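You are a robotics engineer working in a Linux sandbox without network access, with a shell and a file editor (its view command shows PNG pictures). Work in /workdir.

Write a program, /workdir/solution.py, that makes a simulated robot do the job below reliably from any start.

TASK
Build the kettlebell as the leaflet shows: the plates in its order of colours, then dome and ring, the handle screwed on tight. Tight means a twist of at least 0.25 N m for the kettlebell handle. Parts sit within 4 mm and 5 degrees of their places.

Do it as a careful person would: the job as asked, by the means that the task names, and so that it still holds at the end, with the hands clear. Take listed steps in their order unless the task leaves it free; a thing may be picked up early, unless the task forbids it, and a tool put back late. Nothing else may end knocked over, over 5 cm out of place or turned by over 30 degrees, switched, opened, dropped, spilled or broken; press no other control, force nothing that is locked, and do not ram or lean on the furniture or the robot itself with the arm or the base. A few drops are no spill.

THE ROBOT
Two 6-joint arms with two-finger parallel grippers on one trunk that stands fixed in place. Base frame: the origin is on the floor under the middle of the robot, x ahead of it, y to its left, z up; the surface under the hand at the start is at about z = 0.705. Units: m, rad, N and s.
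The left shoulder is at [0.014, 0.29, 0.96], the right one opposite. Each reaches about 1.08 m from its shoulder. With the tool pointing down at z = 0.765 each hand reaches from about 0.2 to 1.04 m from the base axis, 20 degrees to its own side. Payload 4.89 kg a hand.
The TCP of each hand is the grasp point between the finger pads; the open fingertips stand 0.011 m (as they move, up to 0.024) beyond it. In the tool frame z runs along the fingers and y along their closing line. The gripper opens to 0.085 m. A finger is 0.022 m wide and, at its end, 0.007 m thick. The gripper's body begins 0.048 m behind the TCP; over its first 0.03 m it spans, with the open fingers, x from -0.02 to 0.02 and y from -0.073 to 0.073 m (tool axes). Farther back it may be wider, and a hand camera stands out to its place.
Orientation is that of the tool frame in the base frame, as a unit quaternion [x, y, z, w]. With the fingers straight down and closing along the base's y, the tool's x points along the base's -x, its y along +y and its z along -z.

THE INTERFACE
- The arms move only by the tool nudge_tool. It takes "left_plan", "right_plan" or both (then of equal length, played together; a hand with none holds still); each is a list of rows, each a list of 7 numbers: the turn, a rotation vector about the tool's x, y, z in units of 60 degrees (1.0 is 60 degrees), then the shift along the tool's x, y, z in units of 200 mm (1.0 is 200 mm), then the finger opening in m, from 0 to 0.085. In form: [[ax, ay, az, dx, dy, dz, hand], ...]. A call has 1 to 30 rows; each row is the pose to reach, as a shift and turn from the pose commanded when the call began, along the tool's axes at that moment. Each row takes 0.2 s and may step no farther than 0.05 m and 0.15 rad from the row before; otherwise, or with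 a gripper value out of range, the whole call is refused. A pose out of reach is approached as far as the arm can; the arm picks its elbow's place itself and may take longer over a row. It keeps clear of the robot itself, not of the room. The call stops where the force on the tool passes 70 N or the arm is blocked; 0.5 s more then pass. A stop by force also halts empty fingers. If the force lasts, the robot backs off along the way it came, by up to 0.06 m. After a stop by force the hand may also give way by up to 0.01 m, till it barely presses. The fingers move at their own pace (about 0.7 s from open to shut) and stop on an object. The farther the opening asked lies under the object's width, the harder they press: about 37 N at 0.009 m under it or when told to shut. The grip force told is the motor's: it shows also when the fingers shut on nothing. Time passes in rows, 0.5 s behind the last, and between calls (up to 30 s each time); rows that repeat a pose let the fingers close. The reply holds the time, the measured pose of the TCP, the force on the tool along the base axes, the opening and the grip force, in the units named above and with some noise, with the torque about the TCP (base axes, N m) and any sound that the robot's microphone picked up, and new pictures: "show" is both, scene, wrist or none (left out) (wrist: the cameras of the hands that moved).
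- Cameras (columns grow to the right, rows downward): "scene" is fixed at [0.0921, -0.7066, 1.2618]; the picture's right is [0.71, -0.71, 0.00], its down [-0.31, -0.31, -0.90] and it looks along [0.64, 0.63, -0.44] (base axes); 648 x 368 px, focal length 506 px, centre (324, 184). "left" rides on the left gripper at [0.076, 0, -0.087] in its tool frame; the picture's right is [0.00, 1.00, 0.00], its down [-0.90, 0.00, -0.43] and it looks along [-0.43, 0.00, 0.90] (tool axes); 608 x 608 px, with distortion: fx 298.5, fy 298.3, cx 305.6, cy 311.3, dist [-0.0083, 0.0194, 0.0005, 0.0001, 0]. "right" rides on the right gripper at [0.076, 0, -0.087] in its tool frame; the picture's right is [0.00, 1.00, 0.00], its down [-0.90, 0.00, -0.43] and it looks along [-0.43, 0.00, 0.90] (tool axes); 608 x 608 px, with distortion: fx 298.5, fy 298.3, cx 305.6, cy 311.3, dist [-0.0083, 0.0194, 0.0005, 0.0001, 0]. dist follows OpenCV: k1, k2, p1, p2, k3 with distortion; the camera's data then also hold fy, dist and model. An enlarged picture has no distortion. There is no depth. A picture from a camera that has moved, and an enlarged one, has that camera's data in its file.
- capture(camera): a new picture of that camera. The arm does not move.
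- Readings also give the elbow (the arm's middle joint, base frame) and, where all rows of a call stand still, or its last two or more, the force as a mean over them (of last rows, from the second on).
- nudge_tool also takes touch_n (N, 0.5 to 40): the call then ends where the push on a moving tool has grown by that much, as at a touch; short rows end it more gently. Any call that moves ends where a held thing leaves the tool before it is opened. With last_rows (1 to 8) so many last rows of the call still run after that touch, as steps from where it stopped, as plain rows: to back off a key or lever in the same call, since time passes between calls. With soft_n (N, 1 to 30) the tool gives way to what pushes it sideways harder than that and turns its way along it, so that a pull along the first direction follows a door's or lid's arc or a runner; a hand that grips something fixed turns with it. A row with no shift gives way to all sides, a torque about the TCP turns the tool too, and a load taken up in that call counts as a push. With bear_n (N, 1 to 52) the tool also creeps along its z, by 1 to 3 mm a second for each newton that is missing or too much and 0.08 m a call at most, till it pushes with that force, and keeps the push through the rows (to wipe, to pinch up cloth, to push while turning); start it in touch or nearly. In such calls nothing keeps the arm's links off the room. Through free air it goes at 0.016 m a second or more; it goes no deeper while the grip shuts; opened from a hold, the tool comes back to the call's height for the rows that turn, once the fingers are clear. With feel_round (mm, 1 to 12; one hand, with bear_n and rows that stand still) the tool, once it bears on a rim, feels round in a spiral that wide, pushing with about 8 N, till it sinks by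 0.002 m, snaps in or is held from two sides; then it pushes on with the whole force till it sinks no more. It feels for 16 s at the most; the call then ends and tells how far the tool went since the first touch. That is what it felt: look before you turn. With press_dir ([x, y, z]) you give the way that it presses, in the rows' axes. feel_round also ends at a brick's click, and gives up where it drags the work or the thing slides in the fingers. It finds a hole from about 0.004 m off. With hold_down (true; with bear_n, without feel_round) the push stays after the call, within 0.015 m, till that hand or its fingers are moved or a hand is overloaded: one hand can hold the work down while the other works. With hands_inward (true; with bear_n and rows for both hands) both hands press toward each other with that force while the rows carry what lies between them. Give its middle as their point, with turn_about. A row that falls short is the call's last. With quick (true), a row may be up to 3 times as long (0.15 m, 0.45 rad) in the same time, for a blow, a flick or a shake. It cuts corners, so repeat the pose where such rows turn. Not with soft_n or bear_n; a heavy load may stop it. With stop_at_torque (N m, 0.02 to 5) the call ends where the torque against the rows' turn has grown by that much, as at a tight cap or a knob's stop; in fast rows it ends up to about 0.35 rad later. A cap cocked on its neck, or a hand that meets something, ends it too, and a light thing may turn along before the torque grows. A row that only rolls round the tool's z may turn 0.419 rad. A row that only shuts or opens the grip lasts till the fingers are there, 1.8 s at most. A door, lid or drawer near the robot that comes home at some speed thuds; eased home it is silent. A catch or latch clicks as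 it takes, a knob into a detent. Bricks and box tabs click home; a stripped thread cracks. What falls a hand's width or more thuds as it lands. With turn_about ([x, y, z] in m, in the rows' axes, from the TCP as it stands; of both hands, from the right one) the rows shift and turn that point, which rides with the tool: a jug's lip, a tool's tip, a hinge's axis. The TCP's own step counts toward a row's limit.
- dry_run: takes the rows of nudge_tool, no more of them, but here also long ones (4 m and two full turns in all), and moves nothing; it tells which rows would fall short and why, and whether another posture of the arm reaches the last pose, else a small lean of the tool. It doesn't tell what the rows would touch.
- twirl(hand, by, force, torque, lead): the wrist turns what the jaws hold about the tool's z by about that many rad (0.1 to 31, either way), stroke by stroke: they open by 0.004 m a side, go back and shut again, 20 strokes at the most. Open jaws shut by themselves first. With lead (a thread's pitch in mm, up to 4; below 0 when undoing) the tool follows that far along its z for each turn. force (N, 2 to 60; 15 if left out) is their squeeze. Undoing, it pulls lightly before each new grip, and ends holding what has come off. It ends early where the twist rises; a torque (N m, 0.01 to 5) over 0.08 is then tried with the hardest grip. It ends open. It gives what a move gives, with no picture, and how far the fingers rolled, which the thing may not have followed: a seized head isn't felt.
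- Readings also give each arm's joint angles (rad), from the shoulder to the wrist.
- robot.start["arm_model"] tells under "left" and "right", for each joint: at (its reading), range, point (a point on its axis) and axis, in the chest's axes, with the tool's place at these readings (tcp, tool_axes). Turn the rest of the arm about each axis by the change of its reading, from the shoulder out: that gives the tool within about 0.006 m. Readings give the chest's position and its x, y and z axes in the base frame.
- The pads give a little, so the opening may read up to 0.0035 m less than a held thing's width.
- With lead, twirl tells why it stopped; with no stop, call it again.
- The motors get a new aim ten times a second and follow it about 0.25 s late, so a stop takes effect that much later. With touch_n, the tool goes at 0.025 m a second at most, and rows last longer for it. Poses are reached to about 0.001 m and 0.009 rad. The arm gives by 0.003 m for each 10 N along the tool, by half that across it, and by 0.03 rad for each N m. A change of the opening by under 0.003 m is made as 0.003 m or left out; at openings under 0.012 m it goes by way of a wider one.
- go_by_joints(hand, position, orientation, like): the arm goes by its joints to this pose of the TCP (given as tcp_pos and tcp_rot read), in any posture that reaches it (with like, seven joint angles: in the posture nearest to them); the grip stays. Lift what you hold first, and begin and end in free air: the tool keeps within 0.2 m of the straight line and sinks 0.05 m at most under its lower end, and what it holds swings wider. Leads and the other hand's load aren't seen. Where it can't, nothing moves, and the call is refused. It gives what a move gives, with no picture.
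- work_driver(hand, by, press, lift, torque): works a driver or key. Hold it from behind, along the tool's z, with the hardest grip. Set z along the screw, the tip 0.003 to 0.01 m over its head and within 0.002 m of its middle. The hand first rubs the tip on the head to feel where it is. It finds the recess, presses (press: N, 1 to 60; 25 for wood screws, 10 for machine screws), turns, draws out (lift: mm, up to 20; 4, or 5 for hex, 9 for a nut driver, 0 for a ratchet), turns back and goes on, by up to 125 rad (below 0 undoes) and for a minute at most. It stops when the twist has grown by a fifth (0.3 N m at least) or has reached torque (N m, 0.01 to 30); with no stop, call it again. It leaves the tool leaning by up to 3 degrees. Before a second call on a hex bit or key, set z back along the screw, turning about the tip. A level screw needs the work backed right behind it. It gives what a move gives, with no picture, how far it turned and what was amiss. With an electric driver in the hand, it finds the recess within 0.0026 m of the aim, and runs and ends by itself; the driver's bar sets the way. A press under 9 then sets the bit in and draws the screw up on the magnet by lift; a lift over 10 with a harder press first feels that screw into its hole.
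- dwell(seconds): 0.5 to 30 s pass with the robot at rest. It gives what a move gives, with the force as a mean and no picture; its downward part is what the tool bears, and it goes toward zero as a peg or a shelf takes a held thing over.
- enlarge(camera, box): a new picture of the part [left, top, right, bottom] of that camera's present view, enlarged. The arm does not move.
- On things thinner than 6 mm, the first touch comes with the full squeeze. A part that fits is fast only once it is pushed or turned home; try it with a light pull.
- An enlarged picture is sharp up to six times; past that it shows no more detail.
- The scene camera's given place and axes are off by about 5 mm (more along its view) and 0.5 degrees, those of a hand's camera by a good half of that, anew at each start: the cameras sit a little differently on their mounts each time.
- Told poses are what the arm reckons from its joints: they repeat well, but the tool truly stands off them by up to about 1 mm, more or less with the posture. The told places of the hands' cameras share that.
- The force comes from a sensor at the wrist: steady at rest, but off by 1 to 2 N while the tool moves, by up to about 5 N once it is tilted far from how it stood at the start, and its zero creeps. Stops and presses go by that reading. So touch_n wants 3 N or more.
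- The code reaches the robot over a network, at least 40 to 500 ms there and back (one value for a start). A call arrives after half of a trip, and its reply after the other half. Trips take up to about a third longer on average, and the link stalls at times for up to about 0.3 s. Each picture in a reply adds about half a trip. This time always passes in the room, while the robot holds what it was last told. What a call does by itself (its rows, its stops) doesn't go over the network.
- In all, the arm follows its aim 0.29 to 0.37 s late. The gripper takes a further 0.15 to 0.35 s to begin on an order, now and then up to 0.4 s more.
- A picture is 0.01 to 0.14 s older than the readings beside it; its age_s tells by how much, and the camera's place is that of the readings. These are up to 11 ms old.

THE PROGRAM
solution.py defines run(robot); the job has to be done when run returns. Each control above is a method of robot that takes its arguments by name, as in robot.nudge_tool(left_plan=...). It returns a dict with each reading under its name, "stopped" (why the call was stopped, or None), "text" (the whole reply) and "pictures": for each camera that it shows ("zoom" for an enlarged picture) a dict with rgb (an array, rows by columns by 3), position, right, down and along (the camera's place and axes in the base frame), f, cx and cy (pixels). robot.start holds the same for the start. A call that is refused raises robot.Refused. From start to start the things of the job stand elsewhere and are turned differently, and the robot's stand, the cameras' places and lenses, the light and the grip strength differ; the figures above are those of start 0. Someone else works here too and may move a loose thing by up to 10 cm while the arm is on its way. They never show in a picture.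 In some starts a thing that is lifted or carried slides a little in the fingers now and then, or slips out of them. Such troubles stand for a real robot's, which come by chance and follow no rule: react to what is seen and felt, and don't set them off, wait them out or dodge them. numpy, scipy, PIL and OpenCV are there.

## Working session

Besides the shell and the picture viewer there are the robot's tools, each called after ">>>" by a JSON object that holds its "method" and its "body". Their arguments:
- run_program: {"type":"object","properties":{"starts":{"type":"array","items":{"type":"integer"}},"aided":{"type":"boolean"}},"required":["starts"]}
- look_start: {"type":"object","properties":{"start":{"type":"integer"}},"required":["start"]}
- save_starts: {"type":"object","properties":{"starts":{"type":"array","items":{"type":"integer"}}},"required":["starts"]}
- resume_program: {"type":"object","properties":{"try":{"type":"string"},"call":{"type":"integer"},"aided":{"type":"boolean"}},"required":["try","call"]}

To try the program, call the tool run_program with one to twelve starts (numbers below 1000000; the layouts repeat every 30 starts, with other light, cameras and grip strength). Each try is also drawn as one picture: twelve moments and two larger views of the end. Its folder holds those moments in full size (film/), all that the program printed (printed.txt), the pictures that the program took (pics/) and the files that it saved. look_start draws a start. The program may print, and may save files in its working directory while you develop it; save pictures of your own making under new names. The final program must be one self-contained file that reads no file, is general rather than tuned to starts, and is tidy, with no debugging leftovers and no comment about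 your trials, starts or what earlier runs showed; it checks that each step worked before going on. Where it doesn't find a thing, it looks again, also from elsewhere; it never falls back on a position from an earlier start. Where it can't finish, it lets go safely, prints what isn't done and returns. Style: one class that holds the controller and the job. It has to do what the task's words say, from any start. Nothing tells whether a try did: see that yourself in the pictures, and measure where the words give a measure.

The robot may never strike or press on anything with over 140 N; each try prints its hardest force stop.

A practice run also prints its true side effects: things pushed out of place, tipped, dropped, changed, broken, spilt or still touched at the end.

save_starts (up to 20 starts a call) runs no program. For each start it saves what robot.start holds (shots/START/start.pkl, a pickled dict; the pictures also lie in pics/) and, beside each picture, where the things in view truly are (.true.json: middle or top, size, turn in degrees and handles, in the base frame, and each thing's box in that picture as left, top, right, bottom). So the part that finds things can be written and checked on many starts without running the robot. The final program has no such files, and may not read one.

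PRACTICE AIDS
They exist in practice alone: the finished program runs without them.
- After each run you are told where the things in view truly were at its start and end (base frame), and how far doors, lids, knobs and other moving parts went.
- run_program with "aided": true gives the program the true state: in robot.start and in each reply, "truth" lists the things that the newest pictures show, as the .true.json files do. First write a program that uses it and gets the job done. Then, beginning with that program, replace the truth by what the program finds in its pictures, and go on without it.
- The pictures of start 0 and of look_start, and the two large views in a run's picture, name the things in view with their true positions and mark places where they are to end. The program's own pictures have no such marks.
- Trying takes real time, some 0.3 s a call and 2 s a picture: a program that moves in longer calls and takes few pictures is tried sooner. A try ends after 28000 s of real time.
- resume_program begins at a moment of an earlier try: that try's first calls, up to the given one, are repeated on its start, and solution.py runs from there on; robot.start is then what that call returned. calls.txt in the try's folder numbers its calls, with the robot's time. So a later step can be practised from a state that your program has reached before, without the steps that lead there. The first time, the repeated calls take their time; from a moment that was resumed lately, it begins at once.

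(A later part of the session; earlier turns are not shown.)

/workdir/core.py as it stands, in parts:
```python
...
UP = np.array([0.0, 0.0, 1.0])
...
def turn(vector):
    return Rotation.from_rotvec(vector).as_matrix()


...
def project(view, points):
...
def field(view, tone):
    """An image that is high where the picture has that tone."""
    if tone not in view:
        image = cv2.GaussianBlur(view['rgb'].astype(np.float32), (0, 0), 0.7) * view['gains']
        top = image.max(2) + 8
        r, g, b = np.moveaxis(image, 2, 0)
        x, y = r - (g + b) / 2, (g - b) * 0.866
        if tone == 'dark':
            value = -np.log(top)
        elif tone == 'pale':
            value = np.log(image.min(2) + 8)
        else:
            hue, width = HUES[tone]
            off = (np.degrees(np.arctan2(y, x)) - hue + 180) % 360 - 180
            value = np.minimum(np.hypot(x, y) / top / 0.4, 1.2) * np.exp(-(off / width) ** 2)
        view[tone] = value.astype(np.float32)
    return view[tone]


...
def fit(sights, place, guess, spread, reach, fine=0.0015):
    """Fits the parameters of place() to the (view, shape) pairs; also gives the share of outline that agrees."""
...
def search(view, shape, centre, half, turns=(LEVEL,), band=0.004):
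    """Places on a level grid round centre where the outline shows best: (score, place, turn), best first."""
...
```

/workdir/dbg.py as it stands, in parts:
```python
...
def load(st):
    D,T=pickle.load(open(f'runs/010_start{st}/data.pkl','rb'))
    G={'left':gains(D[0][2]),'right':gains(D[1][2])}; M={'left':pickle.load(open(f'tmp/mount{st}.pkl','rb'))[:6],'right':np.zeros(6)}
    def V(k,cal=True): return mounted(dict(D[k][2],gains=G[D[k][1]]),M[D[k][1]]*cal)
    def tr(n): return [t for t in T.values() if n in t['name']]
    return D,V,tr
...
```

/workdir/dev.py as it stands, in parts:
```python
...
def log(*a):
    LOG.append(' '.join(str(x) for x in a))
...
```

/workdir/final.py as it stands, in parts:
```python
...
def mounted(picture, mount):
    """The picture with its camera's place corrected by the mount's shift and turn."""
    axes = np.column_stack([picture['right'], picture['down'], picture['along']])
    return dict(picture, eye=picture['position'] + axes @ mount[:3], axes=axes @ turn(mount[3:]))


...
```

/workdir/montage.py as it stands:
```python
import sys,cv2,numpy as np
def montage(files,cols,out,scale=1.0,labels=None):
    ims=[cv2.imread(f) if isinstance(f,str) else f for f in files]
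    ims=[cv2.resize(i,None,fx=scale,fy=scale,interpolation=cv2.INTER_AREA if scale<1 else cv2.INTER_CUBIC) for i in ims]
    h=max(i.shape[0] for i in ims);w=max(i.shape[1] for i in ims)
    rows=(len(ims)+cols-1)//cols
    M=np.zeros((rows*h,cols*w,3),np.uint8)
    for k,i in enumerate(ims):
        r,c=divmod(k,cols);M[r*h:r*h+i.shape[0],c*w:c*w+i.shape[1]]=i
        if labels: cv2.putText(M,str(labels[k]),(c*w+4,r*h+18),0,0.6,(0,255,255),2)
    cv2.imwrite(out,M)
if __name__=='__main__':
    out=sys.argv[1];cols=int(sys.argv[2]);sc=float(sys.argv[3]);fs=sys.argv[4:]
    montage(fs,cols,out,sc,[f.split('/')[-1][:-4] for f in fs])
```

```bash
cd /workdir; cut -c1-330 runs/012_start9/log.txt | grep -v "search \(yel\|gre\|blu\|red\)" | head -60; cut -c1-250 runs/012_start23/log.txt | sed -n '/set_up/,/add_plate(.green/p' | grep -v "fit survey_rack"
```

```text
#1 [3] r travel<turn_right_hand_forward p [ 0.48   -0.3994  1.0799] F [-0.1  0.3 -0.2] M [0.   0.03 0.01] op 0.0853 q6 -0.274 
#2 [7] r turn_right_hand_forward p [ 0.55   -0.2997  0.9999] F [ 0.1  1.7 -4. ] M [ 0.03 -0.46 -0.33] op 0.0853 q6 0.002 
#3 [10] r travel<survey<survey_rack p [ 0.565  -0.2707  1.1055] F [-0.1  0.8 -1.8] M [-0.08 -0.12 -0.08] op 0.0853 q6 0.035 
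#4 capture right survey<survey_rack TRUTH foot[0.794, 0.017, 0.802] y-97 t0; plate0.139[0.802, -0.158, 0.778] y-90 t90; plate0.111[0.802, -0.197, 0.764] y-90 t90; plate0.145[0.802, -0.236, 0.781] y-90 t90; plate0.127[0.802, -0.275, 0.772] y-90 t90; plate0.111[0.802, -0.314, 0.764] y-90 t90; plate0.139[0.802, -0.353, 0.778] y-90 
     fit survey_rack yellow [ 0.7997 -0.3148  0.0124] q=0.70
     fit survey_rack yellow [ 0.799  -0.1949  0.0144] q=0.54
     fit survey_rack green [ 0.7983 -0.2761 -0.0134] q=0.61
     fit survey_rack green [ 0.7977 -0.3892 -0.0132] q=0.48
     fit survey_rack blue [ 0.798  -0.3534 -0.0183] q=0.53
     fit survey_rack blue [ 0.7973 -0.1604  0.0152] q=0.53
     fit survey_rack blue [ 0.7508 -0.1651  0.1931] q=0.32
     fit survey_rack red [ 0.7991 -0.2336 -0.0063] q=0.63
#5 [18] l travel p [0.7339 0.308  1.1936] F [-1.8 -1.3  1.1] M [ 0.13 -0.14  0.1 ] op 0.0853 q6 0.033 
#6 capture left  
==== set_up() after call 6; rod None mounts [0. 0. 0. 0. 0. 0.] [0. 0. 0. 0. 0. 0.]
#7 [21] l travel<survey<find_stack<set_up p [0.6636 0.1506 1.1409] F [ 0.   0.1 -0.6] M [0.   0.01 0.  ] op 0.0853 q6 0.227 
#8 capture left survey<find_stack<set_up 
     search dark [(0.97, [0.788, 0.018]), (0.54, [0.864, 0.27])]
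     fit find_stack dark [0.7895 0.0191] q=0.80
#9 [24] r travel<set_up p [ 0.5006 -0.3     1.0005] F [-0.1  1.3 -3.2] M [ 0.02 -0.37 -0.25] op 0.0853 q6 -0.012 
#10 [28] l travel<set_up p [ 0.7652 -0.0542  0.9538] F [ 0.3 -0.1 -0.3] M [-0.01  0.07 -0.01] op 0.0853 q6 -1.471 
#11 enlarge left set_up TRUTH foot[0.847, -0.059, 0.802] y-98 t0; tray[0.802, -0.275, 0.725] y-90 t0
#12 [35] l travel<set_up p [0.8168 0.0912 0.9542] F [ 0.1 -0.6 -0.8] M [0.09 0.01 0.  ] op 0.0853 q6 1.449 
#13 enlarge left set_up 
#14 [38] l travel<set_up p [0.7787 0.0361 0.9458] F [-0.4 -1.  -0.8] M [ 0.04 -0.05  0.02] op 0.0853 q6 2.382 
#15 enlarge left set_up 
#16 [41] l travel<set_up p [0.7883 0.0808 1.0323] F [-0.1  0.1 -0.8] M [-0.05  0.01 -0.03] op 0.0853 q6 1.794 
#17 enlarge left set_up 
     search dark [(0.04, [0.7975, 0.0171])]
     fit calibrate dark [0.7957 0.0183 0.7048] q=0.03
     search pale [(0.16, [0.7985, 0.0071])]
     fit calibrate pale [0.799  0.0073 0.704 ] q=0.18
     search dark [(0.04, [0.7805, 0.0081])]
     fit calibrate dark [0.7794 0.0086 0.7048] q=0.00
     search pale [(0.13, [0.7955, 0.0101])]
     fit calibrate pale [0.7958 0.0105 0.707 ] q=0.18
     search dark [(0.04, [0.7995, 0.0151])]
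     fit calibrate dark [0.7995 0.0151 0.705 ] q=0.00
     search pale [(0.15, [0.7955, 0.0071])]
     fit calibrate pale [0.7957 0.0071 0.707 ] q=0.18
     search dark [(0.04, [0.7855, 0.0151])]
     fit calibrate dark [0.7806 0.0125 0.705 ] q=0.02
     search pale [(0.12, [0.8005, 0.0071])]
     fit calibrate pale [0.8007 0.0072 0.7055] q=0.11
  !! FAULT the foot is not where it was seen
Traceback (most recent call last):
  File "solution.py", line 839, in run
    spy.b = b = KettlebellBuilder(spy); b.build()
                                        ~~~~~~~^^
  File "solution.py", line 762, in build
    self.set_up()
    ~~~~~~~~~~~^^
  File "solution.py", line 833, in g
    return f(b, *a)
  File "solution.py", line 524, in set_up
    self.calibrate('left', sights, 0.02)
    ~~~~~~~~~~~~~~^^^^^^^^^^^^^^^^^^^^^^
  File "solution.py", line 389, in calibrate
    check(len(found) >= 0.75 * len(sights), 'the foot is not where it was seen')
    ~~~~~^^^^^^^^^^^^^^^^^^^^^^^^^^^^^^^^^^^^^^^^^^^^^^^^^^^^^^^^^^^^^^^^^^^^^^^
==== set_up() after call 6; rod None mounts [0. 0. 0. 0. 0. 0.] [0. 0. 0. 0. 0. 0.]
#7 [21] l travel<survey<find_stack<set_up p [0.6635 0.1499 1.1391] F [ 0.  -0.1 -0.2] M [ 0.    0.   -0.01] op 0.0853 q6 0.229 
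#8 capture left survey<find_stack<set_up 
     search dark [(0.97, [0.828, -0.066]), (0.62, [0.804, 0.318])]
     fit find_stack dark [ 0.8296 -0.0668] q=0.89
#9 [26] r travel<pull_foot_near<set_up p [ 0.6598 -0.0671  0.8998] F [ 1.9 -1.   2.4] M [0.03 0.48 0.14] op 0.0505 q6 0.098 
#10 capture right pull_foot_near<set_up TRUTH tray[0.802, -0.325, 0.725] y-90 t0
     fit pull_foot_near dark [ 0.8276 -0.0599] q=0.87
#11 [36] r ease<pull_foot_near<set_up p [ 0.8282 -0.0639  0.79  ] F [ 1.5 -1.4  1.5] M [0.03 0.36 0.2 ] op 0.0505 q6 0.063 
#12 [38] r set_fingers<grasp<pull_foot_near<set_up p [ 0.8282 -0.0617  0.7897] F [2.9 3.3 1.6] M [0.15 0.61 0.23] op 0.0115 q6 0.066 
#13 [43] r pull_foot_near<set_up p [ 0.7411 -0.054   0.7902] F [  1.8  -1.3 -12.5] M [0.04 0.34 0.21] op 0.0115 q6 0.082 
#14 [45] r set_fingers<pull_foot_near<set_up p [ 0.7401 -0.0538  0.7905] F [ 2.1 -1.6  2.2] M [0.05 0.48 0.26] op 0.0499 q6 0.082 
#15 [49] r ease<pull_foot_near<set_up p [ 0.6807 -0.0521  0.79  ] F [ 2.4 -1.1  1.6] M [0.04 0.39 0.18] op 0.0499 q6 0.094 
#16 [51] r pull_foot_near<set_up p [ 0.5892 -0.0518  0.9492] F [ 1.7 -1.2  1.2] M [0.04 0.33 0.19] op 0.0499 q6 0.115 
#17 [54] r travel<set_up p [ 0.4998 -0.2996  1.    ] F [ 1.  -0.7  1. ] M [0.03 0.27 0.11] op 0.0499 q6 -0.014 
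#18 [58] l travel<set_up p [ 0.7147 -0.1249  0.9539] F [-0.2  0.3  0.1] M [-0.05  0.    0.  ] op 0.0853 q6 -1.367 
#19 enlarge left set_up TRUTH foot[0.742, -0.054, 0.802] y-65 t0
#20 [65] l travel<set_up p [0.7693 0.0195 0.9537] F [ 0.  -0.2  0. ] M [0.02 0.01 0.  ] op 0.0853 q6 1.546 
#21 enlarge left set_up 
#22 [68] l travel<set_up p [ 0.7298 -0.0342  0.9466] F [-0.4  0.   1.1] M [ 0.05 -0.04  0.02] op 0.0853 q6 2.499 
#23 enlarge left set_up 
#24 [71] l travel<set_up p [0.7398 0.0096 1.0314] F [-0.4  0.3 -0.5] M [-0.05 -0.07 -0.01] op 0.0853 q6 1.906 
#25 enlarge left set_up 
     search dark [(1.0, [0.7364, -0.0559])]
     fit calibrate dark [ 0.7362 -0.0553  0.7054] q=1.00
     search pale [(0.72, [0.7374, -0.0549])]
     fit calibrate pale [ 0.7375 -0.0553  0.7069] q=0.98
     search dark [(1.0, [0.7464, -0.0549])]
     fit calibrate dark [ 0.7462 -0.0541  0.7054] q=1.00
     search pale [(0.64, [0.7454, -0.0539])]
     fit calibrate pale [ 0.7458 -0.054   0.7071] q=0.98
     search dark [(1.0, [0.7424, -0.0499])]
     fit calibrate dark [ 0.743  -0.0499  0.7042] q=1.00
     search pale [(0.79, [0.7434, -0.0509])]
     fit calibrate pale [ 0.7432 -0.0504  0.7058] q=1.00
     search dark [(1.0, [0.7454, -0.0529])]
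     fit calibrate dark [ 0.7453 -0.0521  0.7048] q=1.00
     search pale [(0.85, [0.7454, -0.0529])]
     fit calibrate pale [ 0.745  -0.0524  0.7067] q=1.00
#26 [75] r travel<set_up p [ 0.4747 -0.102   0.9254] F [ 0.  -1.4  0.9] M [0.11 0.16 0.16] op 0.0499 q6 0.225 
#27 enlarge right set_up 
#28 [79] r travel<set_up p [ 0.6166 -0.0704  0.8609] F [ 1.2 -0.8  1. ] M [0.06 0.29 0.12] op 0.0499 q6 -1.262 
#29 enlarge right set_up 
#30 [83] r travel<set_up p [ 0.6139 -0.055   0.8174] F [ 1.2 -1.9  1.9] M [0.1  0.41 0.24] op 0.0499 q6 0.222 
#31 enlarge right set_up 
     search dark [(0.81, [0.7373, -0.0526])]
     fit calibrate dark [ 0.7371 -0.0522  0.7058] q=0.58
     search dark [(0.78, [0.7393, -0.0556])]
     fit calibrate dark [ 0.7396 -0.0547  0.7051] q=0.53
     search dark [(0.72, [0.7393, -0.0526])]
     fit calibrate dark [ 0.7393 -0.0526  0.7052] q=0.50
#32 [87] r travel<survey<survey_rack<set_up p [ 0.5649 -0.2702  1.1053] F [ 1.  -0.7  0.6] M [0.08 0.23 0.06] op 0.0499 q6 0.035 
#33 capture right survey<survey_rack<set_up 
     search yellow [(1.0, [0.804, -0.366]), (1.0, [0.8, -0.246])]
     search green [(0.96, [0.8, -0.326]), (0.96, [0.796, -0.326])]
     search blue [(0.84, [0.796, -0.402]), (0.83, [0.8, -0.402])]
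     search red [(1.0, [0.8, -0.286]), (0.96, [0.796, -0.286])]
==== add_plate('yellow',) after call 33; rod [ 0.7413 -0.0545  0.    ] mounts [ 3.5 -2.2  0.4  1.6  1.5  2.4] [ 0.9 -0.6  0.1  2.9  2.3  1.1]
#34 [94] r travel<take_plate<add_plate p [ 0.6439 -0.3622  0.9001] F [ 2.3 -0.8  1.8] M [0.03 0.4  0.13] op 0.0251 q6 -0.037 
#35 [100] r ease<take_plate<add_plate p [ 0.6785 -0.3626  0.7857] F [ 1.5 -1.1  1.9] M [0.03 0.39 0.19] op 0.0251 q6 -0.033 
#36 enlarge right take_plate<add_plate 
     fit take_plate yellow [0.0011 0.0011] q=0.89
#37 [104] r ease<take_plate<add_plate p [ 0.7463 -0.3646  0.7739] F [ 1.2 -1.3  1.8] M [0.01 0.38 0.2 ] op 0.0251 q6 -0.024 
#38 [106] r set_fingers<grasp<take_plate<add_plate p [ 0.7463 -0.3643  0.773 ] F [ 1.4 -1.3  1.7] M [0.03 0.34 0.25] op 0.0161 q6 -0.024 
#39 [108] r take_plate<add_plate p [ 0.7473 -0.3646  0.8237] F [ 2.1 -1.5 -1.9] M [0.06 0.57 0.21] op 0.0161 q6 -0.03 
#40 [110] r take_plate<add_plate p [ 0.7469 -0.3642  0.9607] F [ 2.  -1.2 -1.8] M [0.04 0.55 0.18] op 0.0161 q6 -0.03 
#41 [113] r add_plate p [ 0.6873 -0.3634  0.9495] F [ 2.5 -0.8 -1.1] M [0.01 0.63 0.12] op 0.0161 q6 -1.567 
#42 [115] l travel<watch_rod<add_plate p [0.7416 0.0069 1.0321] F [-0.5  0.8  0.4] M [-0.1  -0.05  0.02] op 0.0853 q6 1.897 
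#43 enlarge left watch_rod<add_plate TRUTH plate0.111[0.744, -0.362, 0.949] y-80 t1
     fit watch_rod dark [ 0.7412 -0.0548] q=1.00
     search pale [(0.95, [0.7413, -0.0545])]
     fit tip_seen pale [ 0.7413 -0.0547] q=1.00
#44 [118] r centre_plate<add_plate p [ 0.6858 -0.0548  0.921 ] F [ 1.5 -1.3 -0.7] M [0.01 0.67 0.2 ] op 0.0161 q6 -1.573 
#45 enlarge left centre_plate<add_plate TRUTH plate0.111[0.742, -0.053, 0.92] y-80 t1
     search yellow [(0.94, [0.7413, -0.0517])]
     fit centre_plate yellow [ 0.7411 -0.0533  0.9225] q=0.93
#46 [120] r centre_plate<add_plate p [ 0.686  -0.0561  0.9207] F [ 2.2 -1.  -1.6] M [0.   0.55 0.15] op 0.0161 q6 -1.573 
#47 enlarge left centre_plate<add_plate TRUTH plate0.111[0.742, -0.054, 0.92] y-80 t1
     search yellow [(0.94, [0.7413, -0.0547])]
     fit centre_plate yellow [ 0.7411 -0.0548  0.9217] q=0.93
#48 [121] r add_plate p [ 0.686  -0.056   0.9157] F [ 1.4 -1.3 -0.5] M [0.01 0.71 0.22] op 0.0161 q6 -1.569 
#49 [128] r lower_on_rod<add_plate p [ 0.687  -0.0568  0.7722] F [ 1.8 -1.4 -0.7] M [0.   0.69 0.23] op 0.0161 q6 -1.573 
#50 enlarge left add_plate TRUTH plate0.111[0.743, -0.055, 0.771] y-80 t1
     search pale [(0.82, [0.7413, -0.0547])]
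     fit tip_seen pale [ 0.7413 -0.0548] q=0.91
#51 [130] r set_fingers<add_plate p [ 0.687  -0.0568  0.7721] F [ 1.8 -1.3  0.7] M [0.   0.45 0.2 ] op 0.0239 q6 -1.571 
#52 [132] r add_plate p [ 0.6166 -0.0569  0.7726] F [ 2.3 -1.3  1.8] M [0.02 0.37 0.18] op 0.0236 q6 -1.573 
#53 [134] r add_plate p [ 0.6165 -0.0565  0.9398] F [ 1.9 -0.7  1.5] M [0.01 0.34 0.09] op 0.0236 q6 -1.573 
#54 enlarge left confirm<add_plate TRUTH plate0.111[0.742, -0.054, 0.735] y-77 t0
     fit confirm yellow [ 0.7405 -0.0544  0.74  ] q=0.99
==== add_plate('green',) after call 54; rod [ 0.7413 -0.0547  0.    ] mounts [ 3.5 -2.2  0.4  1.6  1.5  2.4] [ 0.9 -0.6  0.1  2.9  2.3  1.1]
```

View /workdir/runs/012_start23/film.png

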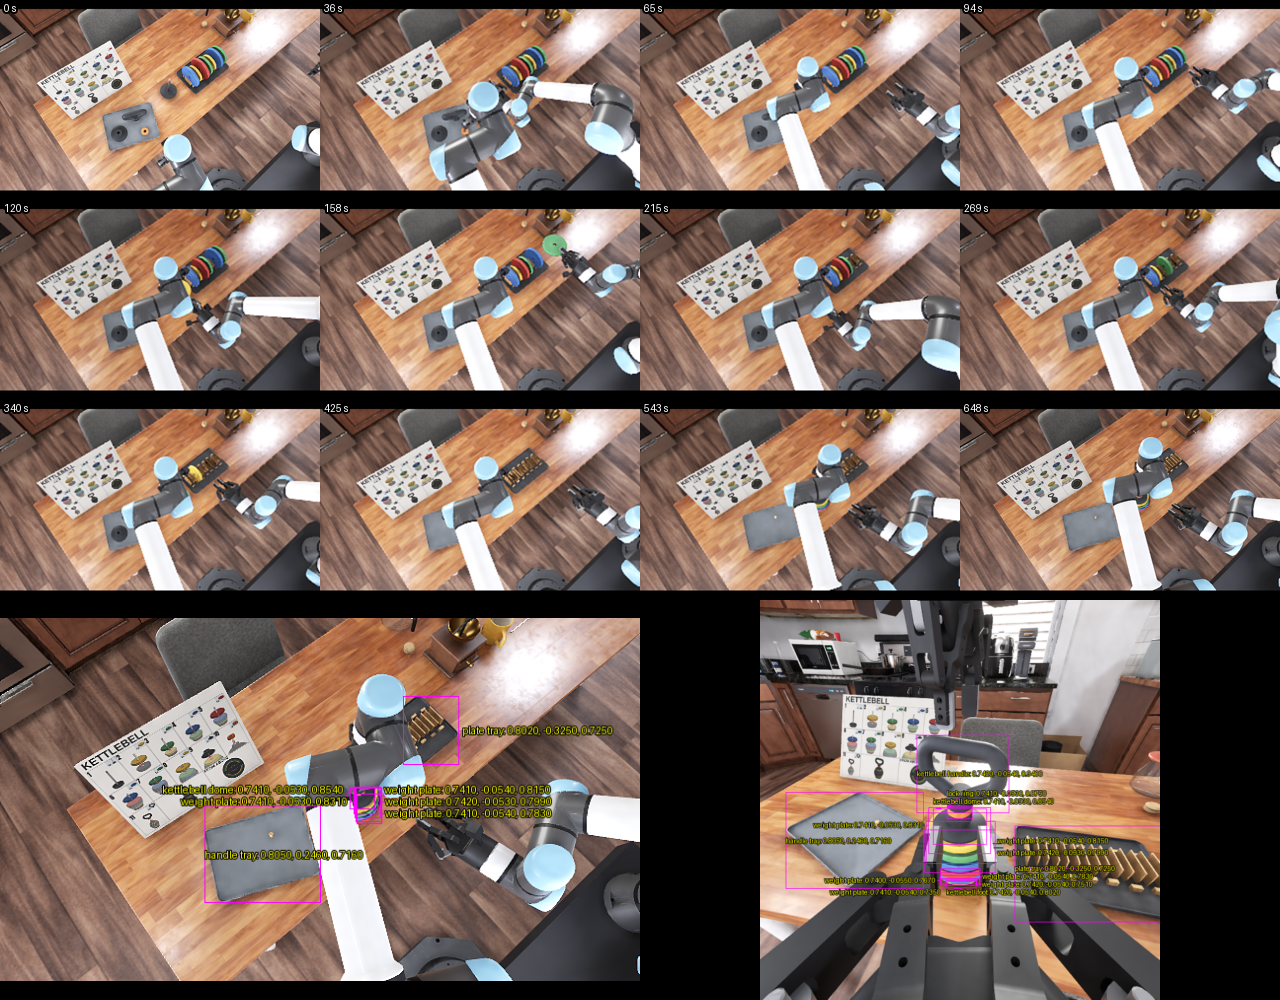

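```bash
cd /workdir && cut -c1-230 runs/012_start23/log.txt | sed -n '/add_cap(.dome/,/screw_handle()/p' | grep -v "fit survey_parts\|survey<"; for s in 2 23 27; do echo; grep -h ">>" runs/012_start$s/log.txt | cut -c1-260; grep -h "fit confirm" runs/012_start$s/log.txt; done; python3 montage.py tmp/a.png 2 1.2 runs/012_start{2,9,23,27}/pics/006_left.png; ls runs/012_start2/pics | head
```

```text
==== add_cap('dome',) after call 171; rod [ 0.7407 -0.0548  0.    ] mounts [ 3.5 -2.2  0.4  1.6  1.5  2.4] [ 0.9 -0.6  0.1  2.9  2.3  1.1]
     search dark [(0.95, [0.808, 0.324]), (0.5, [0.848, 0.144])]
     search orange [(1.0, [0.724, 0.2]), (0.92, [0.724, 0.196])]
     search dark [(0.69, [0.82, 0.192]), (0.52, [0.824, 0.196])]
#174 [392] l travel<take_part<add_cap p [0.8073 0.3235 0.9594] F [-0.2 -0.4  0.1] M [ 0.07  0.   -0.01] op 0.0704 q6 -0.574 
#175 [394] l take_part<add_cap p [0.8079 0.3233 0.8803] F [ 0.3 -0.7  0.5] M [0.12 0.08 0.  ] op 0.0704 q6 -0.572 
#176 [398] l ease<take_part<add_cap p [0.8074 0.3239 0.8095] F [-0.1 -0.3  0. ] M [0.04 0.01 0.  ] op 0.0704 q6 -0.572 
#177 capture left take_part<add_cap 
     fit take_part dark [0.8097 0.3244 0.0178] q=0.87
#178 [402] l ease<take_part<add_cap p [0.8106 0.3248 0.7449] F [-0.1 -0.1  0.7] M [0.02 0.   0.  ] op 0.0704 q6 -0.581 
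#179 [404] l set_fingers<grasp<take_part<add_cap p [0.8107 0.3248 0.745 ] F [-1.1 -1.   1.9] M [ 0.23 -0.03  0.03] op 0.044 q6 -0.579 
#180 [406] l take_part<add_cap p [0.8094 0.3242 0.7839] F [ 0.4 -0.7 -4.7] M [ 0.11  0.09 -0.01] op 0.044 q6 -0.579 
#181 [408] l take_part<add_cap p [0.8094 0.3244 0.8743] F [-0.1  0.2 -4.5] M [-0.04 -0.01 -0.02] op 0.044 q6 -0.572 
#182 [413] l travel<watch_rod<add_cap p [0.741  0.0063 1.0318] F [ 0.  -0.1 -3.8] M [0.04 0.01 0.  ] op 0.044 q6 1.901 
#183 enlarge left watch_rod<add_cap TRUTH dome[0.741, 0.004, 1.011] y7 t10
     fit watch_rod yellow [ 0.7401 -0.0543] q=0.72
     search pale [(0.93, [0.7407, -0.0548])]
     fit tip_seen pale [ 0.7406 -0.0546] q=0.99
#184 [415] l add_cap p [ 0.7402 -0.0545  0.9495] F [-0.7  0.2 -4.2] M [-0.04 -0.06  0.  ] op 0.044 q6 2.023 
#185 capture left add_cap TRUTH dome[0.74, -0.053, 0.929] y8 t0
     fit held_place dark [-0.0019 -0.0009 -0.0012 -0.0568] q=0.76
#186 [416] l add_cap p [ 0.7422 -0.0542  0.944 ] F [ 0.  -0.1 -4.4] M [-0.02  0.03 -0.02] op 0.044 q6 2.012 
#187 [421] l lower_on_rod<add_cap p [ 0.7413 -0.0544  0.8749] F [-0.3 -0.4 -1.9] M [ 0.06 -0.02  0.  ] op 0.044 q6 2.012 >> stopped in row 5 (left hand): the force on the tool changed by as much as was asked; the commanded pose no
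#188 [423] l set_fingers<add_cap p [ 0.7412 -0.0545  0.8749] F [ 0.1 -0.4  0.6] M [0.05 0.04 0.01] op 0.0704 q6 2.012 
#189 [425] l travel<add_cap p [0.7404 0.0066 1.0318] F [-0.5 -0.2  0.5] M [ 0.06 -0.06  0.01] op 0.0704 q6 1.897 
#190 enlarge left confirm<add_cap TRUTH dome[0.741, -0.054, 0.854] y7 t0
     fit confirm dark [ 0.7401 -0.0538  0.8417] q=1.00
==== add_cap('ring',) after call 190; rod [ 0.7406 -0.0546  0.    ] mounts [ 3.5 -2.2  0.4  1.6  1.5  2.4] [ 0.9 -0.6  0.1  2.9  2.3  1.1]
     search orange [(1.0, [0.724, 0.2]), (0.9, [0.724, 0.196])]
     search dark [(0.67, [0.82, 0.192]), (0.53, [0.82, 0.192])]
#193 [437] l travel<take_part<add_cap p [0.7241 0.2004 0.9601] F [ 0.  -0.1  0.4] M [ 0.02  0.02 -0.01] op 0.0623 q6 0.129 
#194 [439] l take_part<add_cap p [0.7232 0.201  0.8801] F [-0.1 -0.5  0.7] M [ 0.07 -0.01  0.01] op 0.0623 q6 0.12 
#195 [442] l ease<take_part<add_cap p [0.7241 0.2004 0.8102] F [-0.1  0.   0.7] M [-0.01  0.01  0.01] op 0.0623 q6 0.129 
#196 capture left take_part<add_cap 
     fit take_part orange [0.7257 0.2022 0.0044] q=0.84
#197 [447] l ease<take_part<add_cap p [0.7262 0.2028 0.7326] F [ 0.  -0.1  1. ] M [ 0.02  0.03 -0.02] op 0.0623 q6 0.119 
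#198 [449] l set_fingers<grasp<take_part<add_cap p [0.7263 0.2028 0.7329] F [-0.3 -0.1  1.1] M [-0.01  0.   -0.02] op 0.0418 q6 0.119 
#199 [450] l take_part<add_cap p [0.7255 0.2022 0.7729] F [ 0.  -0.6 -0.1] M [ 0.08  0.02 -0.02] op 0.0418 q6 0.126 
#200 [452] l take_part<add_cap p [0.7252 0.2021 0.8637] F [-0.2 -0.1 -0.4] M [ 0.01 -0.01 -0.02] op 0.0415 q6 0.126 
#201 [456] l travel<watch_rod<add_cap p [0.7403 0.0061 1.0324] F [ 0.  -0.2  0.2] M [ 0.04  0.04 -0.02] op 0.0415 q6 1.897 
#202 enlarge left watch_rod<add_cap TRUTH ring[0.74, 0.005, 1.014] y-30 t10
     fit watch_rod dark [ 0.7398 -0.0539] q=1.00
     search pale [(0.98, [0.7406, -0.0546])]
     fit tip_seen pale [ 0.7404 -0.0546] q=1.00
#203 [459] l add_cap p [ 0.7398 -0.0541  0.9382] F [ 0.2 -0.2  0.1] M [0.01 0.05 0.01] op 0.0415 q6 2.019 
#204 capture left add_cap TRUTH ring[0.74, -0.052, 0.919] y-30 t1
     fit held_place orange [-0.0015 -0.001  -0.0002 -0.0292] q=0.88
#205 [460] l add_cap p [ 0.7419 -0.056   0.9324] F [-0.1 -0.4  0.2] M [0.06 0.01 0.  ] op 0.0415 q6 2.021 
#206 [463] l lower_on_rod<add_cap p [ 0.742  -0.0553  0.8941] F [-0.2 -0.6  1.6] M [0.09 0.03 0.01] op 0.0415 q6 2.014 >> stopped in row 4 (left hand): the force on the tool changed by as much as was asked; the commanded pose now 
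#207 [465] l set_fingers<add_cap p [ 0.742  -0.0553  0.8941] F [ 0.1 -0.2  0.4] M [0.03 0.04 0.02] op 0.0617 q6 2.014 
#208 [467] l travel<add_cap p [0.7404 0.007  1.0321] F [-0.3 -0.8  0.4] M [ 0.13 -0.02  0.02] op 0.0617 q6 1.897 
#209 enlarge left confirm<add_cap TRUTH ring[0.742, -0.053, 0.875] y-31 t0
     fit confirm orange [ 0.7403 -0.0535  0.8749] q=0.99
==== add_handle() after call 209; rod [ 0.7404 -0.0546  0.    ] mounts [ 3.5 -2.2  0.4  1.6  1.5  2.4] [ 0.9 -0.6  0.1  2.9  2.3  1.1]
#210 enlarge left watch_rod<add_handle 
     fit watch_rod orange [ 0.7402 -0.0538] q=1.00
     search pale [(1.0, [0.7404, -0.0546])]
     fit tip_seen pale [ 0.7403 -0.0547] q=1.00
     search dark [(0.72, [0.82, 0.192]), (0.51, [0.824, 0.196])]
#213 [483] l travel<take_part<add_handle p [0.8221 0.1935 0.9596] F [-0.1 -0.4  0.3] M [ 0.04  0.02 -0.01] op 0.0617 q6 -1.855 
#214 [484] l take_part<add_handle p [0.8222 0.194  0.8796] F [-0.2 -0.2  0.5] M [ 0.   -0.01  0.02] op 0.0617 q6 -1.855 
#215 capture left take_part<add_handle 
     fit take_part dark [0.8252 0.1932 1.1693] q=0.87
#216 [488] l ease<take_part<add_handle p [0.825  0.1929 0.8155] F [ 0.  -0.3  0.8] M [ 0.05  0.03 -0.01] op 0.0617 q6 -1.845 
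#217 [490] l set_fingers<grasp<take_part<add_handle p [0.8251 0.1929 0.8157] F [ 0.9 -0.4  0.8] M [0.03 0.02 0.  ] op 0.0236 q6 -1.845 
#218 [492] l take_part<add_handle p [0.8252 0.194  0.8544] F [ 0.2  0.  -4.9] M [-0.01  0.05 -0.01] op 0.0236 q6 -1.855 
#219 [493] l take_part<add_handle p [0.8251 0.193  0.9464] F [ 0.6 -0.1 -5.4] M [0.02 0.1  0.  ] op 0.0236 q6 -1.855 
#220 [500] l travel<add_handle p [ 0.7464 -0.0385  1.0264] F [ 0.   0.1 -4.7] M [-0.01  0.02  0.01] op 0.0236 q6 1.946 
#221 [502] l travel<add_handle p [ 0.741  -0.0551  1.0264] F [ 0.5  0.1 -4.7] M [-0.03  0.09 -0.01] op 0.0236 q6 2.217 
#222 [504] r travel<add_handle p [ 0.5537 -0.0931  0.9876] F [ 2.2 -1.3  2.4] M [0.   0.45 0.24] op 0.0236 q6 0.059 
#223 enlarge right add_handle TRUTH handle[0.741, -0.056, 0.978] y101 t1
     fit held_place dark [ 0.001   0.0039 -0.0041  0.0068] q=0.38
#224 [506] l add_handle p [ 0.7404 -0.0544  1.0183] F [ 0.1  0.  -4.2] M [0.   0.01 0.  ] op 0.0236 q6 2.215 
#225 [508] l lower_on_rod<add_handle p [ 0.7412 -0.0536  0.9966] F [ 0.2 -0.4 -4.4] M [ 0.09  0.07 -0.02] op 0.0236 q6 2.217 
==== screw_handle() after call 225; rod [ 0.7403 -0.0547  0.    ] mounts [ 3.5 -2.2  0.4  1.6  1.5  2.4] [ 0.9 -0.6  0.1  2.9  2.3  1.1]

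#180 [376] l lower_on_rod<add_cap p [0.6846 0.1243 0.8751] F [ 0.6  1.2 -1.7] M [-0.16  0.01  0.03] op 0.0437 q6 1.815 >> stopped in row 5 (left hand): the force on the tool changed by as much as was asked; the commanded pose now lies on the row's line, as far
#199 [416] l lower_on_rod<add_cap p [0.6841 0.1246 0.8928] F [0.1 0.2 0.7] M [-0.01 -0.04  0.02] op 0.0417 q6 1.819 >> stopped in row 4 (left hand): the force on the tool changed by as much as was asked; the commanded pose now lies on the row's line, as far al
#254 [583] l twist<screw_handle p [0.6844 0.1245 0.9887] F [0.5 1.3 0.3] M [-0.22 -0.03 -0.42] op 0.0238 q6 -1.403 >> stopped in row 12 (left hand): the torque grew by the amount asked; the commanded pose is now the measured one
     fit confirm yellow [0.6845 0.1249 0.7385] q=1.00
     fit confirm green [0.6841 0.1241 0.7526] q=1.00
     fit confirm blue [0.6841 0.1231 0.7683] q=1.00
     fit confirm red [0.6836 0.1231 0.7851] q=1.00
     fit confirm blue [0.6844 0.125  0.7998] q=1.00
     fit confirm green [0.6838 0.1241 0.8163] q=1.00
     fit confirm yellow [0.6835 0.1232 0.8326] q=1.00
     fit confirm dark [0.6846 0.1251 0.8414] q=1.00
     fit confirm orange [0.6841 0.1242 0.8732] q=1.00

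#187 [421] l lower_on_rod<add_cap p [ 0.7413 -0.0544  0.8749] F [-0.3 -0.4 -1.9] M [ 0.06 -0.02  0.  ] op 0.044 q6 2.012 >> stopped in row 5 (left hand): the force on the tool changed by as much as was asked; the commanded pose now lies on the row's line, as f
#206 [463] l lower_on_rod<add_cap p [ 0.742  -0.0553  0.8941] F [-0.2 -0.6  1.6] M [0.09 0.03 0.01] op 0.0415 q6 2.014 >> stopped in row 4 (left hand): the force on the tool changed by as much as was asked; the commanded pose now lies on the row's line, as far
#261 [635] l twist<screw_handle p [ 0.7416 -0.0539  0.9897] F [ 1.3 -0.2  0. ] M [-0.04  0.05 -0.45] op 0.0236 q6 -1.281 >> stopped in row 12 (left hand): the torque grew by the amount asked; the commanded pose is now the measured one
     fit confirm yellow [ 0.7405 -0.0544  0.74  ] q=0.99
     fit confirm green [ 0.7413 -0.0545  0.7526] q=1.00
     fit confirm blue [ 0.7395 -0.0553  0.7684] q=0.97
     fit confirm red [ 0.7402 -0.0546  0.7851] q=1.00
     fit confirm blue [ 0.74   -0.0541  0.8002] q=0.97
     fit confirm green [ 0.7406 -0.055   0.817 ] q=1.00
     fit confirm yellow [ 0.74   -0.0541  0.8327] q=0.90
     fit confirm dark [ 0.7401 -0.0538  0.8417] q=1.00
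     fit confirm orange [ 0.7403 -0.0535  0.8749] q=0.99

#181 [410] l lower_on_rod<add_cap p [0.7194 0.1434 0.8746] F [ 0.1  0.  -1.9] M [-0.02  0.02  0.02] op 0.0436 q6 1.785 >> stopped in row 5 (left hand): the force on the tool changed by as much as was asked; the commanded pose now lies on the row's line, as far
#200 [453] l lower_on_rod<add_cap p [0.7191 0.1434 0.8928] F [0.  0.1 1.7] M [-0.02  0.03  0.  ] op 0.042 q6 1.778 >> stopped in row 4 (left hand): the force on the tool changed by as much as was asked; the commanded pose now lies on the row's line, as far alo
#219 [498] l lower_on_rod<add_handle p [0.7193 0.145  0.995 ] F [ 4.1 -1.3 -4.8] M [-0.13  0.06 -0.04] op 0.0235 q6 1.976 >> stopped in row 3 (left hand): the force on the tool changed by as much as was asked; the commanded pose now lies on the row's line, as 
#255 [627] l twist<screw_handle p [0.7191 0.1444 0.9882] F [ 0.2 -0.2  0.8] M [ 0.06  0.   -0.36] op 0.0235 q6 -1.428 >> stopped in row 12 (left hand): the torque grew by the amount asked; the commanded pose is now the measured one
     fit confirm yellow [0.7186 0.1445 0.7389] q=1.00
     fit confirm green [0.7191 0.1446 0.7524] q=1.00
     fit confirm blue [0.7185 0.1438 0.7682] q=1.00
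     fit confirm red [0.7183 0.1443 0.7856] q=0.92
     fit confirm blue [0.7182 0.1451 0.8001] q=0.99
     fit confirm green [0.7184 0.1438 0.8165] q=0.98
     fit confirm yellow [0.7185 0.1444 0.8332] q=0.96
     fit confirm dark [0.7188 0.1448 0.8414] q=1.00
     fit confirm orange [0.7182 0.1443 0.8746] q=1.00
000_left.json
000_left.png
000_right.json
000_right.png
000_scene.json
000_scene.png
005_right.json
005_right.png
008_left.json
008_left.png[ WARN:0@0.014] global loadsave.cpp:275 findDecoder imread_('runs/012_start2/pics/006_left.png'): can't open/read file: check file path/integrity
[ WARN:0@0.014] global loadsave.cpp:275 findDecoder imread_('runs/012_start9/pics/006_left.png'): can't open/read file: check file path/integrity
[ WARN:0@0.014] global loadsave.cpp:275 findDecoder imread_('runs/012_start23/pics/006_left.png'): can't open/read file: check file path/integrity
[ WARN:0@0.014] global loadsave.cpp:275 findDecoder imread_('runs/012_start27/pics/006_left.png'): can't open/read file: check file path/integrity
Traceback (most recent call last):
  File "/workdir/montage.py", line 14, in <module>
    montage(fs,cols,out,sc,[f.split('/')[-1][:-4] for f in fs])
    ~~~~~~~^^^^^^^^^^^^^^^^^^^^^^^^^^^^^^^^^^^^^^^^^^^^^^^^^^^^
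  File "/workdir/montage.py", line 4, in montage
    ims=[cv2.resize(i,None,fx=scale,fy=scale,interpolation=cv2.INTER_AREA if scale<1 else cv2.INTER_CUBIC) for i in ims]
         ~~~~~~~~~~^^^^^^^^^^^^^^^^^^^^^^^^^^^^^^^^^^^^^^^^^^^^^^^^^^^^^^^^^^^^^^^^^^^^^^^^^^^^^^^^^^^^^^^
cv2.error: OpenCV(4.12.0) /io/opencv/modules/imgproc/src/resize.cpp:4208: error: (-215:Assertion failed) !ssize.empty() in function 'resize'
```

```bash
cd /workdir && cat >> dbg.py <<'E'
def rv(run,n,cal=True):
    import glob
    run=sorted(glob.glob(f'runs/{run}'))[-1]
    if run not in _C: _C.clear(); _C[run]=pickle.load(open(run+'/data.pkl','rb'))[0]
    P=_C[run]
    if n is None: return P
    p=dict(P[n]); p['rgb']=cv2.imdecode(p['jpg'],1); return mounted(p,p['mount']*cal)
_C={}
E
cat > pics.py <<'E'
import sys
from dbg import *
sc=float(sys.argv[1]); ims=[];lab=[]
for a in sys.argv[2:]:
    run,ids=a.split(':')
    for n in ids.split(','):
        ns=[int(n)] if n.isdigit() else [k for k,p in rv(run,None).items() if n in p['where']]
        for k in ns: ims.append(np.ascontiguousarray(rv(run,k)['rgb'][...,::-1])); lab.append(f'{run[-7:]} #{k}')
montage(ims,min(len(ims),int(1700/(608*sc))),'tmp/a.png',sc,lab)
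E
python3 pics.py 0.68 012_start2:6 012_start9:6 012_start23:6 012_start27:6 012_start23:223,185,204,50 012_start2:add_handle; grep -h "fit held" runs/012*/log.txt; grep -h "add_handle TRUTH\| add_cap TRUTH" runs/012*/log.txt; grep "screw_handle" runs/012_start23/log.txt | tail -12
```

```text
     fit held_place dark [-0.001   0.     -0.0013 -0.037 ] q=0.74
     fit held_place orange [ 0.0008  0.0002  0.0006 -0.0036] q=0.86
     fit held_place dark [ 0.0026  0.0044 -0.003   0.0043] q=0.39
     fit held_place dark [-0.0019 -0.0009 -0.0012 -0.0568] q=0.76
     fit held_place orange [-0.0015 -0.001  -0.0002 -0.0292] q=0.88
     fit held_place dark [ 0.001   0.0039 -0.0041  0.0068] q=0.38
     fit held_place dark [-0.0021 -0.0001 -0.0006 -0.0526] q=0.71
     fit held_place orange [-0.0005 -0.0007  0.0009  0.0044] q=0.86
     fit held_place dark [ 0.0014 -0.0002 -0.0007  0.    ] q=0.41
#178 capture left add_cap TRUTH dome[0.684, 0.125, 0.929] y13 t0
#197 capture left add_cap TRUTH ring[0.685, 0.124, 0.921] y-30 t0
#216 enlarge right add_handle TRUTH handle[0.685, 0.123, 0.977] y102 t0
#185 capture left add_cap TRUTH dome[0.74, -0.053, 0.929] y8 t0
#204 capture left add_cap TRUTH ring[0.74, -0.052, 0.919] y-30 t1
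#223 enlarge right add_handle TRUTH handle[0.741, -0.056, 0.978] y101 t1
#179 capture left add_cap TRUTH dome[0.718, 0.146, 0.93] y3 t0
#198 capture left add_cap TRUTH ring[0.719, 0.146, 0.921] y-26 t0
#217 enlarge right add_handle TRUTH handle[0.719, 0.144, 0.978] y102 t0
#260 [632] l set_fingers<grasp<screw_handle p [ 0.7415 -0.0544  0.9903] F [ 1.2 -2.8  0.6] M [-0.04  0.04  0.01] op 0.0236 q6 0.588 
#261 [635] l twist<screw_handle p [ 0.7416 -0.0539  0.9897] F [ 1.3 -0.2  0. ] M [-0.04  0.05 -0.45] op 0.0236 q6 -1.281 >> stopped in row 12 (left hand): the torque grew by the amount asked; the commanded pose is now the measured one
#262 [636] l twist<screw_handle p [ 0.7416 -0.0539  0.9897] F [0.3 0.3 0.1] M [-0.07  0.07  0.38] op 0.0236 q6 -1.285 
#263 [637] l screw_handle p [ 0.7416 -0.0539  0.9897] F [0.4 0.5 0.2] M [-0.06  0.08  0.35] op 0.0236 q6 -1.286 
#264 [638] l twist<screw_handle p [ 0.7416 -0.0539  0.9897] F [ 0.   0.1 -0.3] M [-0.05  0.04  0.52] op 0.0236 q6 -1.306 
#265 [640] l screw_handle p [ 0.7416 -0.0539  0.9897] F [0.  0.3 0.1] M [-0.06  0.05  0.46] op 0.0236 q6 -1.309 
#266 [641] l twist<screw_handle p [ 0.7417 -0.0539  0.9897] F [0.1 0.2 0.1] M [-0.05  0.03  0.57] op 0.0236 q6 -1.337 
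#267 [642] l screw_handle p [ 0.7417 -0.0539  0.9897] F [0.1 0.3 0.3] M [-0.06  0.03  0.49] op 0.0236 q6 -1.34 
#268 [643] l twist<screw_handle p [ 0.7417 -0.0539  0.9897] F [0.  0.2 0.3] M [-0.06  0.03  0.63] op 0.0236 q6 -1.365 
#269 [645] l screw_handle p [ 0.7417 -0.0539  0.9897] F [ 0.  -0.1 -0.1] M [-0.01  0.01  0.53] op 0.0236 q6 -1.368 
#270 [646] l set_fingers<screw_handle p [ 0.7417 -0.0539  0.9897] F [ 0.   0.  -0.2] M [-0.01  0.01  0.01] op 0.0601 q6 -1.386 
#271 [648] l screw_handle p [ 0.7415 -0.054   1.0345] F [0.6 0.  0.4] M [ 0.    0.1  -0.01] op 0.0601 q6 -1.386 
```

View /workdir/tmp/a.png

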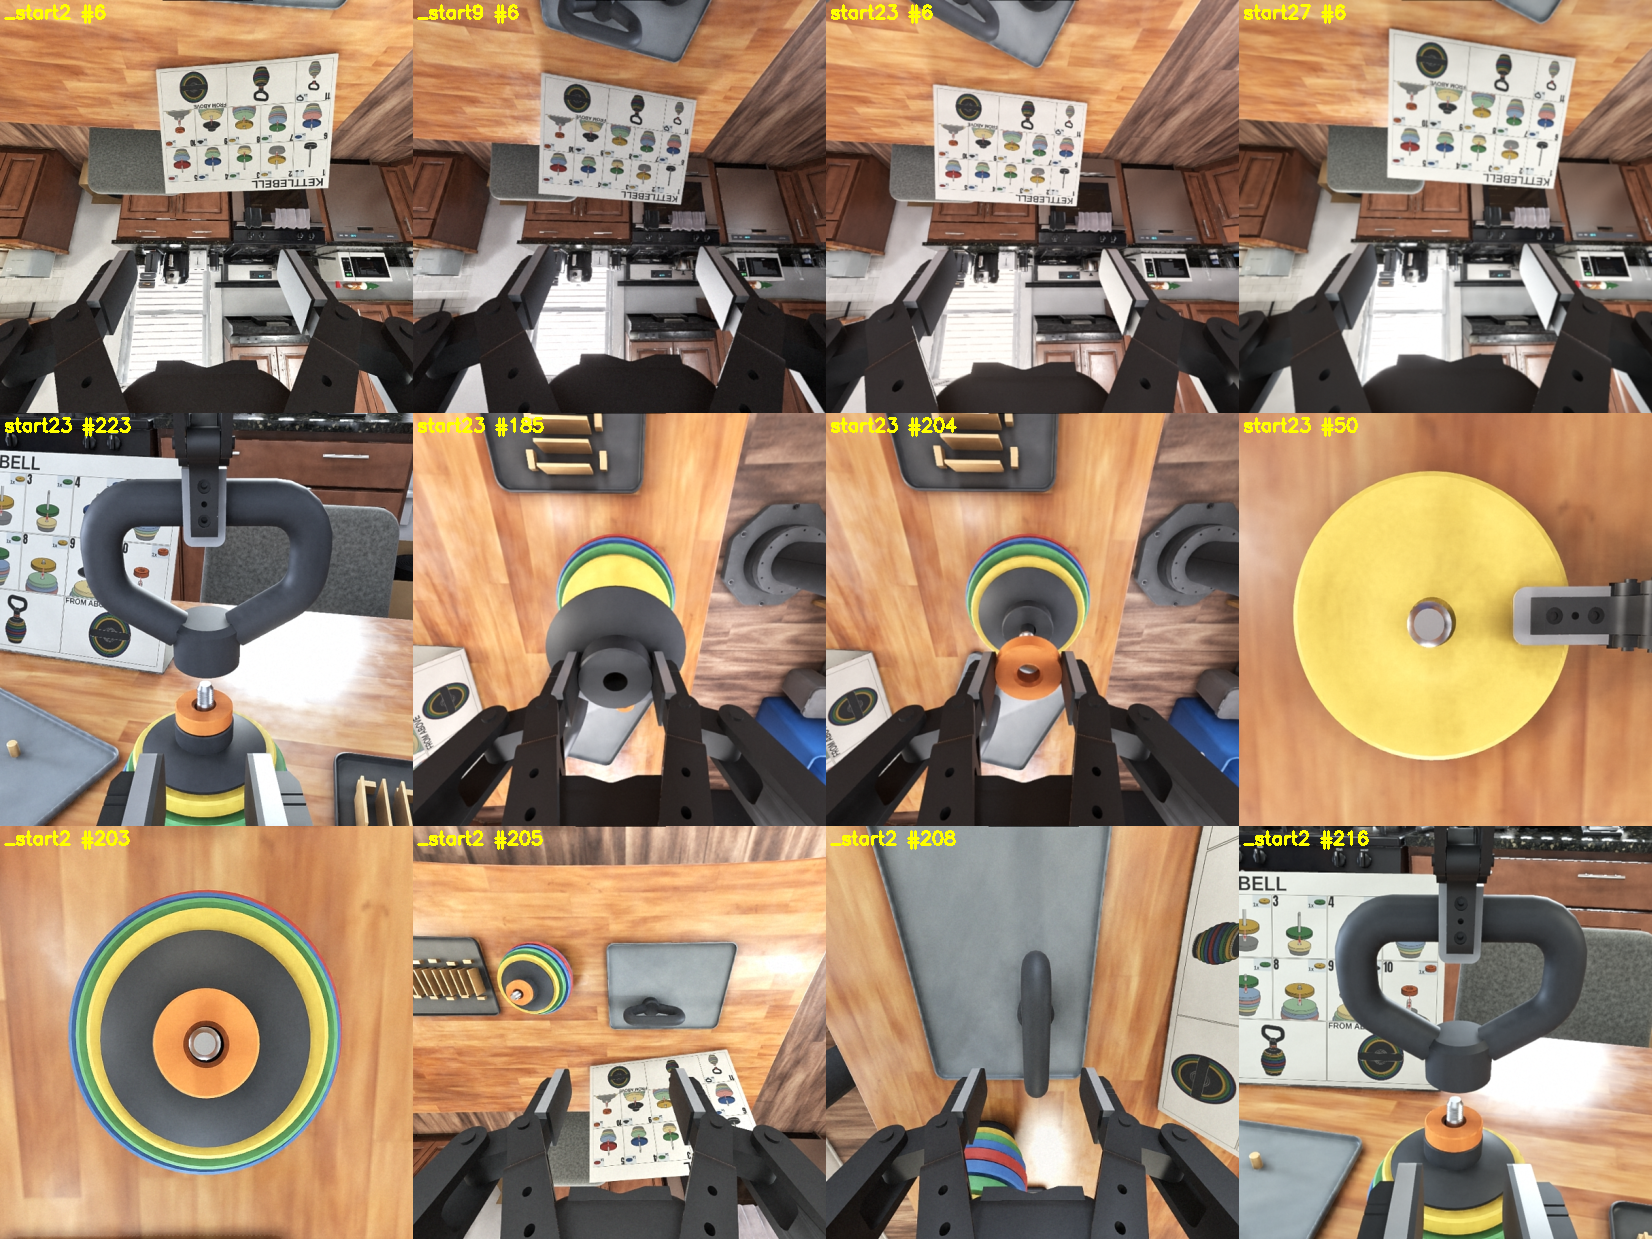

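```bash
cd /workdir && python3 - <<'E'
s=open('core.py').read()
s=s.replace("""            value = np.log(image.min(2) + 8)
""","""            value = np.log(image.min(2) + 8)
        elif tone == 'paper':
            value = np.log(image.min(2) + 8) - 2 * np.hypot(x, y) / top
""")
open('core.py','w').write(s)
E
cat > t8.py <<'E'
from dbg import *
ims=[]
def board(h=0.297,w=0.42): return {'tone':'paper','cloud':np.array([(0,y,z) for y in(-w/2,w/2) for z in (0,h)])}
def lean(yaw,t=0.47): return turn(UP*yaw)@turn([0,t,0])
for st in (2,9,23,27):
    v=rv(f'012_start{st}',6); m=rv(f'012_start{st}',60 if st!=9 else 6) if 0 else None
    t0=time.time(); hits=search(v,board(),np.array([1.0,0.3,0.705]),(0.25,0.5),[lean(a) for a in np.radians(np.arange(-30,31,5))],band=0.01)
    s,p,R=hits[0]; print(st,[(round(float(s),2),p[:2].round(2).tolist()) for s,p,R in hits[:3]],time.time()-t0)
    pl=lambda x:(lean(x[3],x[4]),x[:3])
    x,q,f=fit([(v,board())],pl,[*p,np.arctan2(-R[0,1],R[1,1]),0.47],[0.02,0.02,0.02,0.1,0.1],0.02,0.004); print(x,q)
    R,t=pl(x); yy,zz=np.meshgrid(np.linspace(0.21,-0.21,840),np.linspace(0.297,0,594)); uv=project(v,np.stack([0*yy,yy,zz],-1)@R.T+t).astype(np.float32)
    ims.append(cv2.remap(v['rgb'],uv[...,0],uv[...,1],cv2.INTER_CUBIC)[...,::-1].copy())
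montage(ims,2,'tmp/a.png')
E
python3 t8.py
```

```text
2 [(1.0, [0.95, 0.4]), (0.93, [0.95, 0.41]), (0.83, [0.96, 0.39])] 0.44309377670288086
[0.9375 0.4048 0.7197 0.1498 0.5624] 0.84444445
9 [(0.96, [1.02, 0.33]), (0.96, [1.02, 0.34]), (0.81, [1.03, 0.32])] 0.4138965606689453
[ 1.0087  0.3379  0.7187 -0.1243  0.5601] 0.8307277
23 [(1.0, [1.05, 0.27]), (0.88, [1.05, 0.26]), (0.76, [1.06, 0.28])] 0.41048264503479004
[ 1.0305  0.2771  0.7205 -0.0678  0.5312] 0.75555557
27 [(1.0, [0.92, 0.41]), (0.91, [0.92, 0.4]), (0.82, [0.92, 0.42])] 0.4303758144378662
[ 0.9062  0.4117  0.7179 -0.0766  0.5484] 0.9
```

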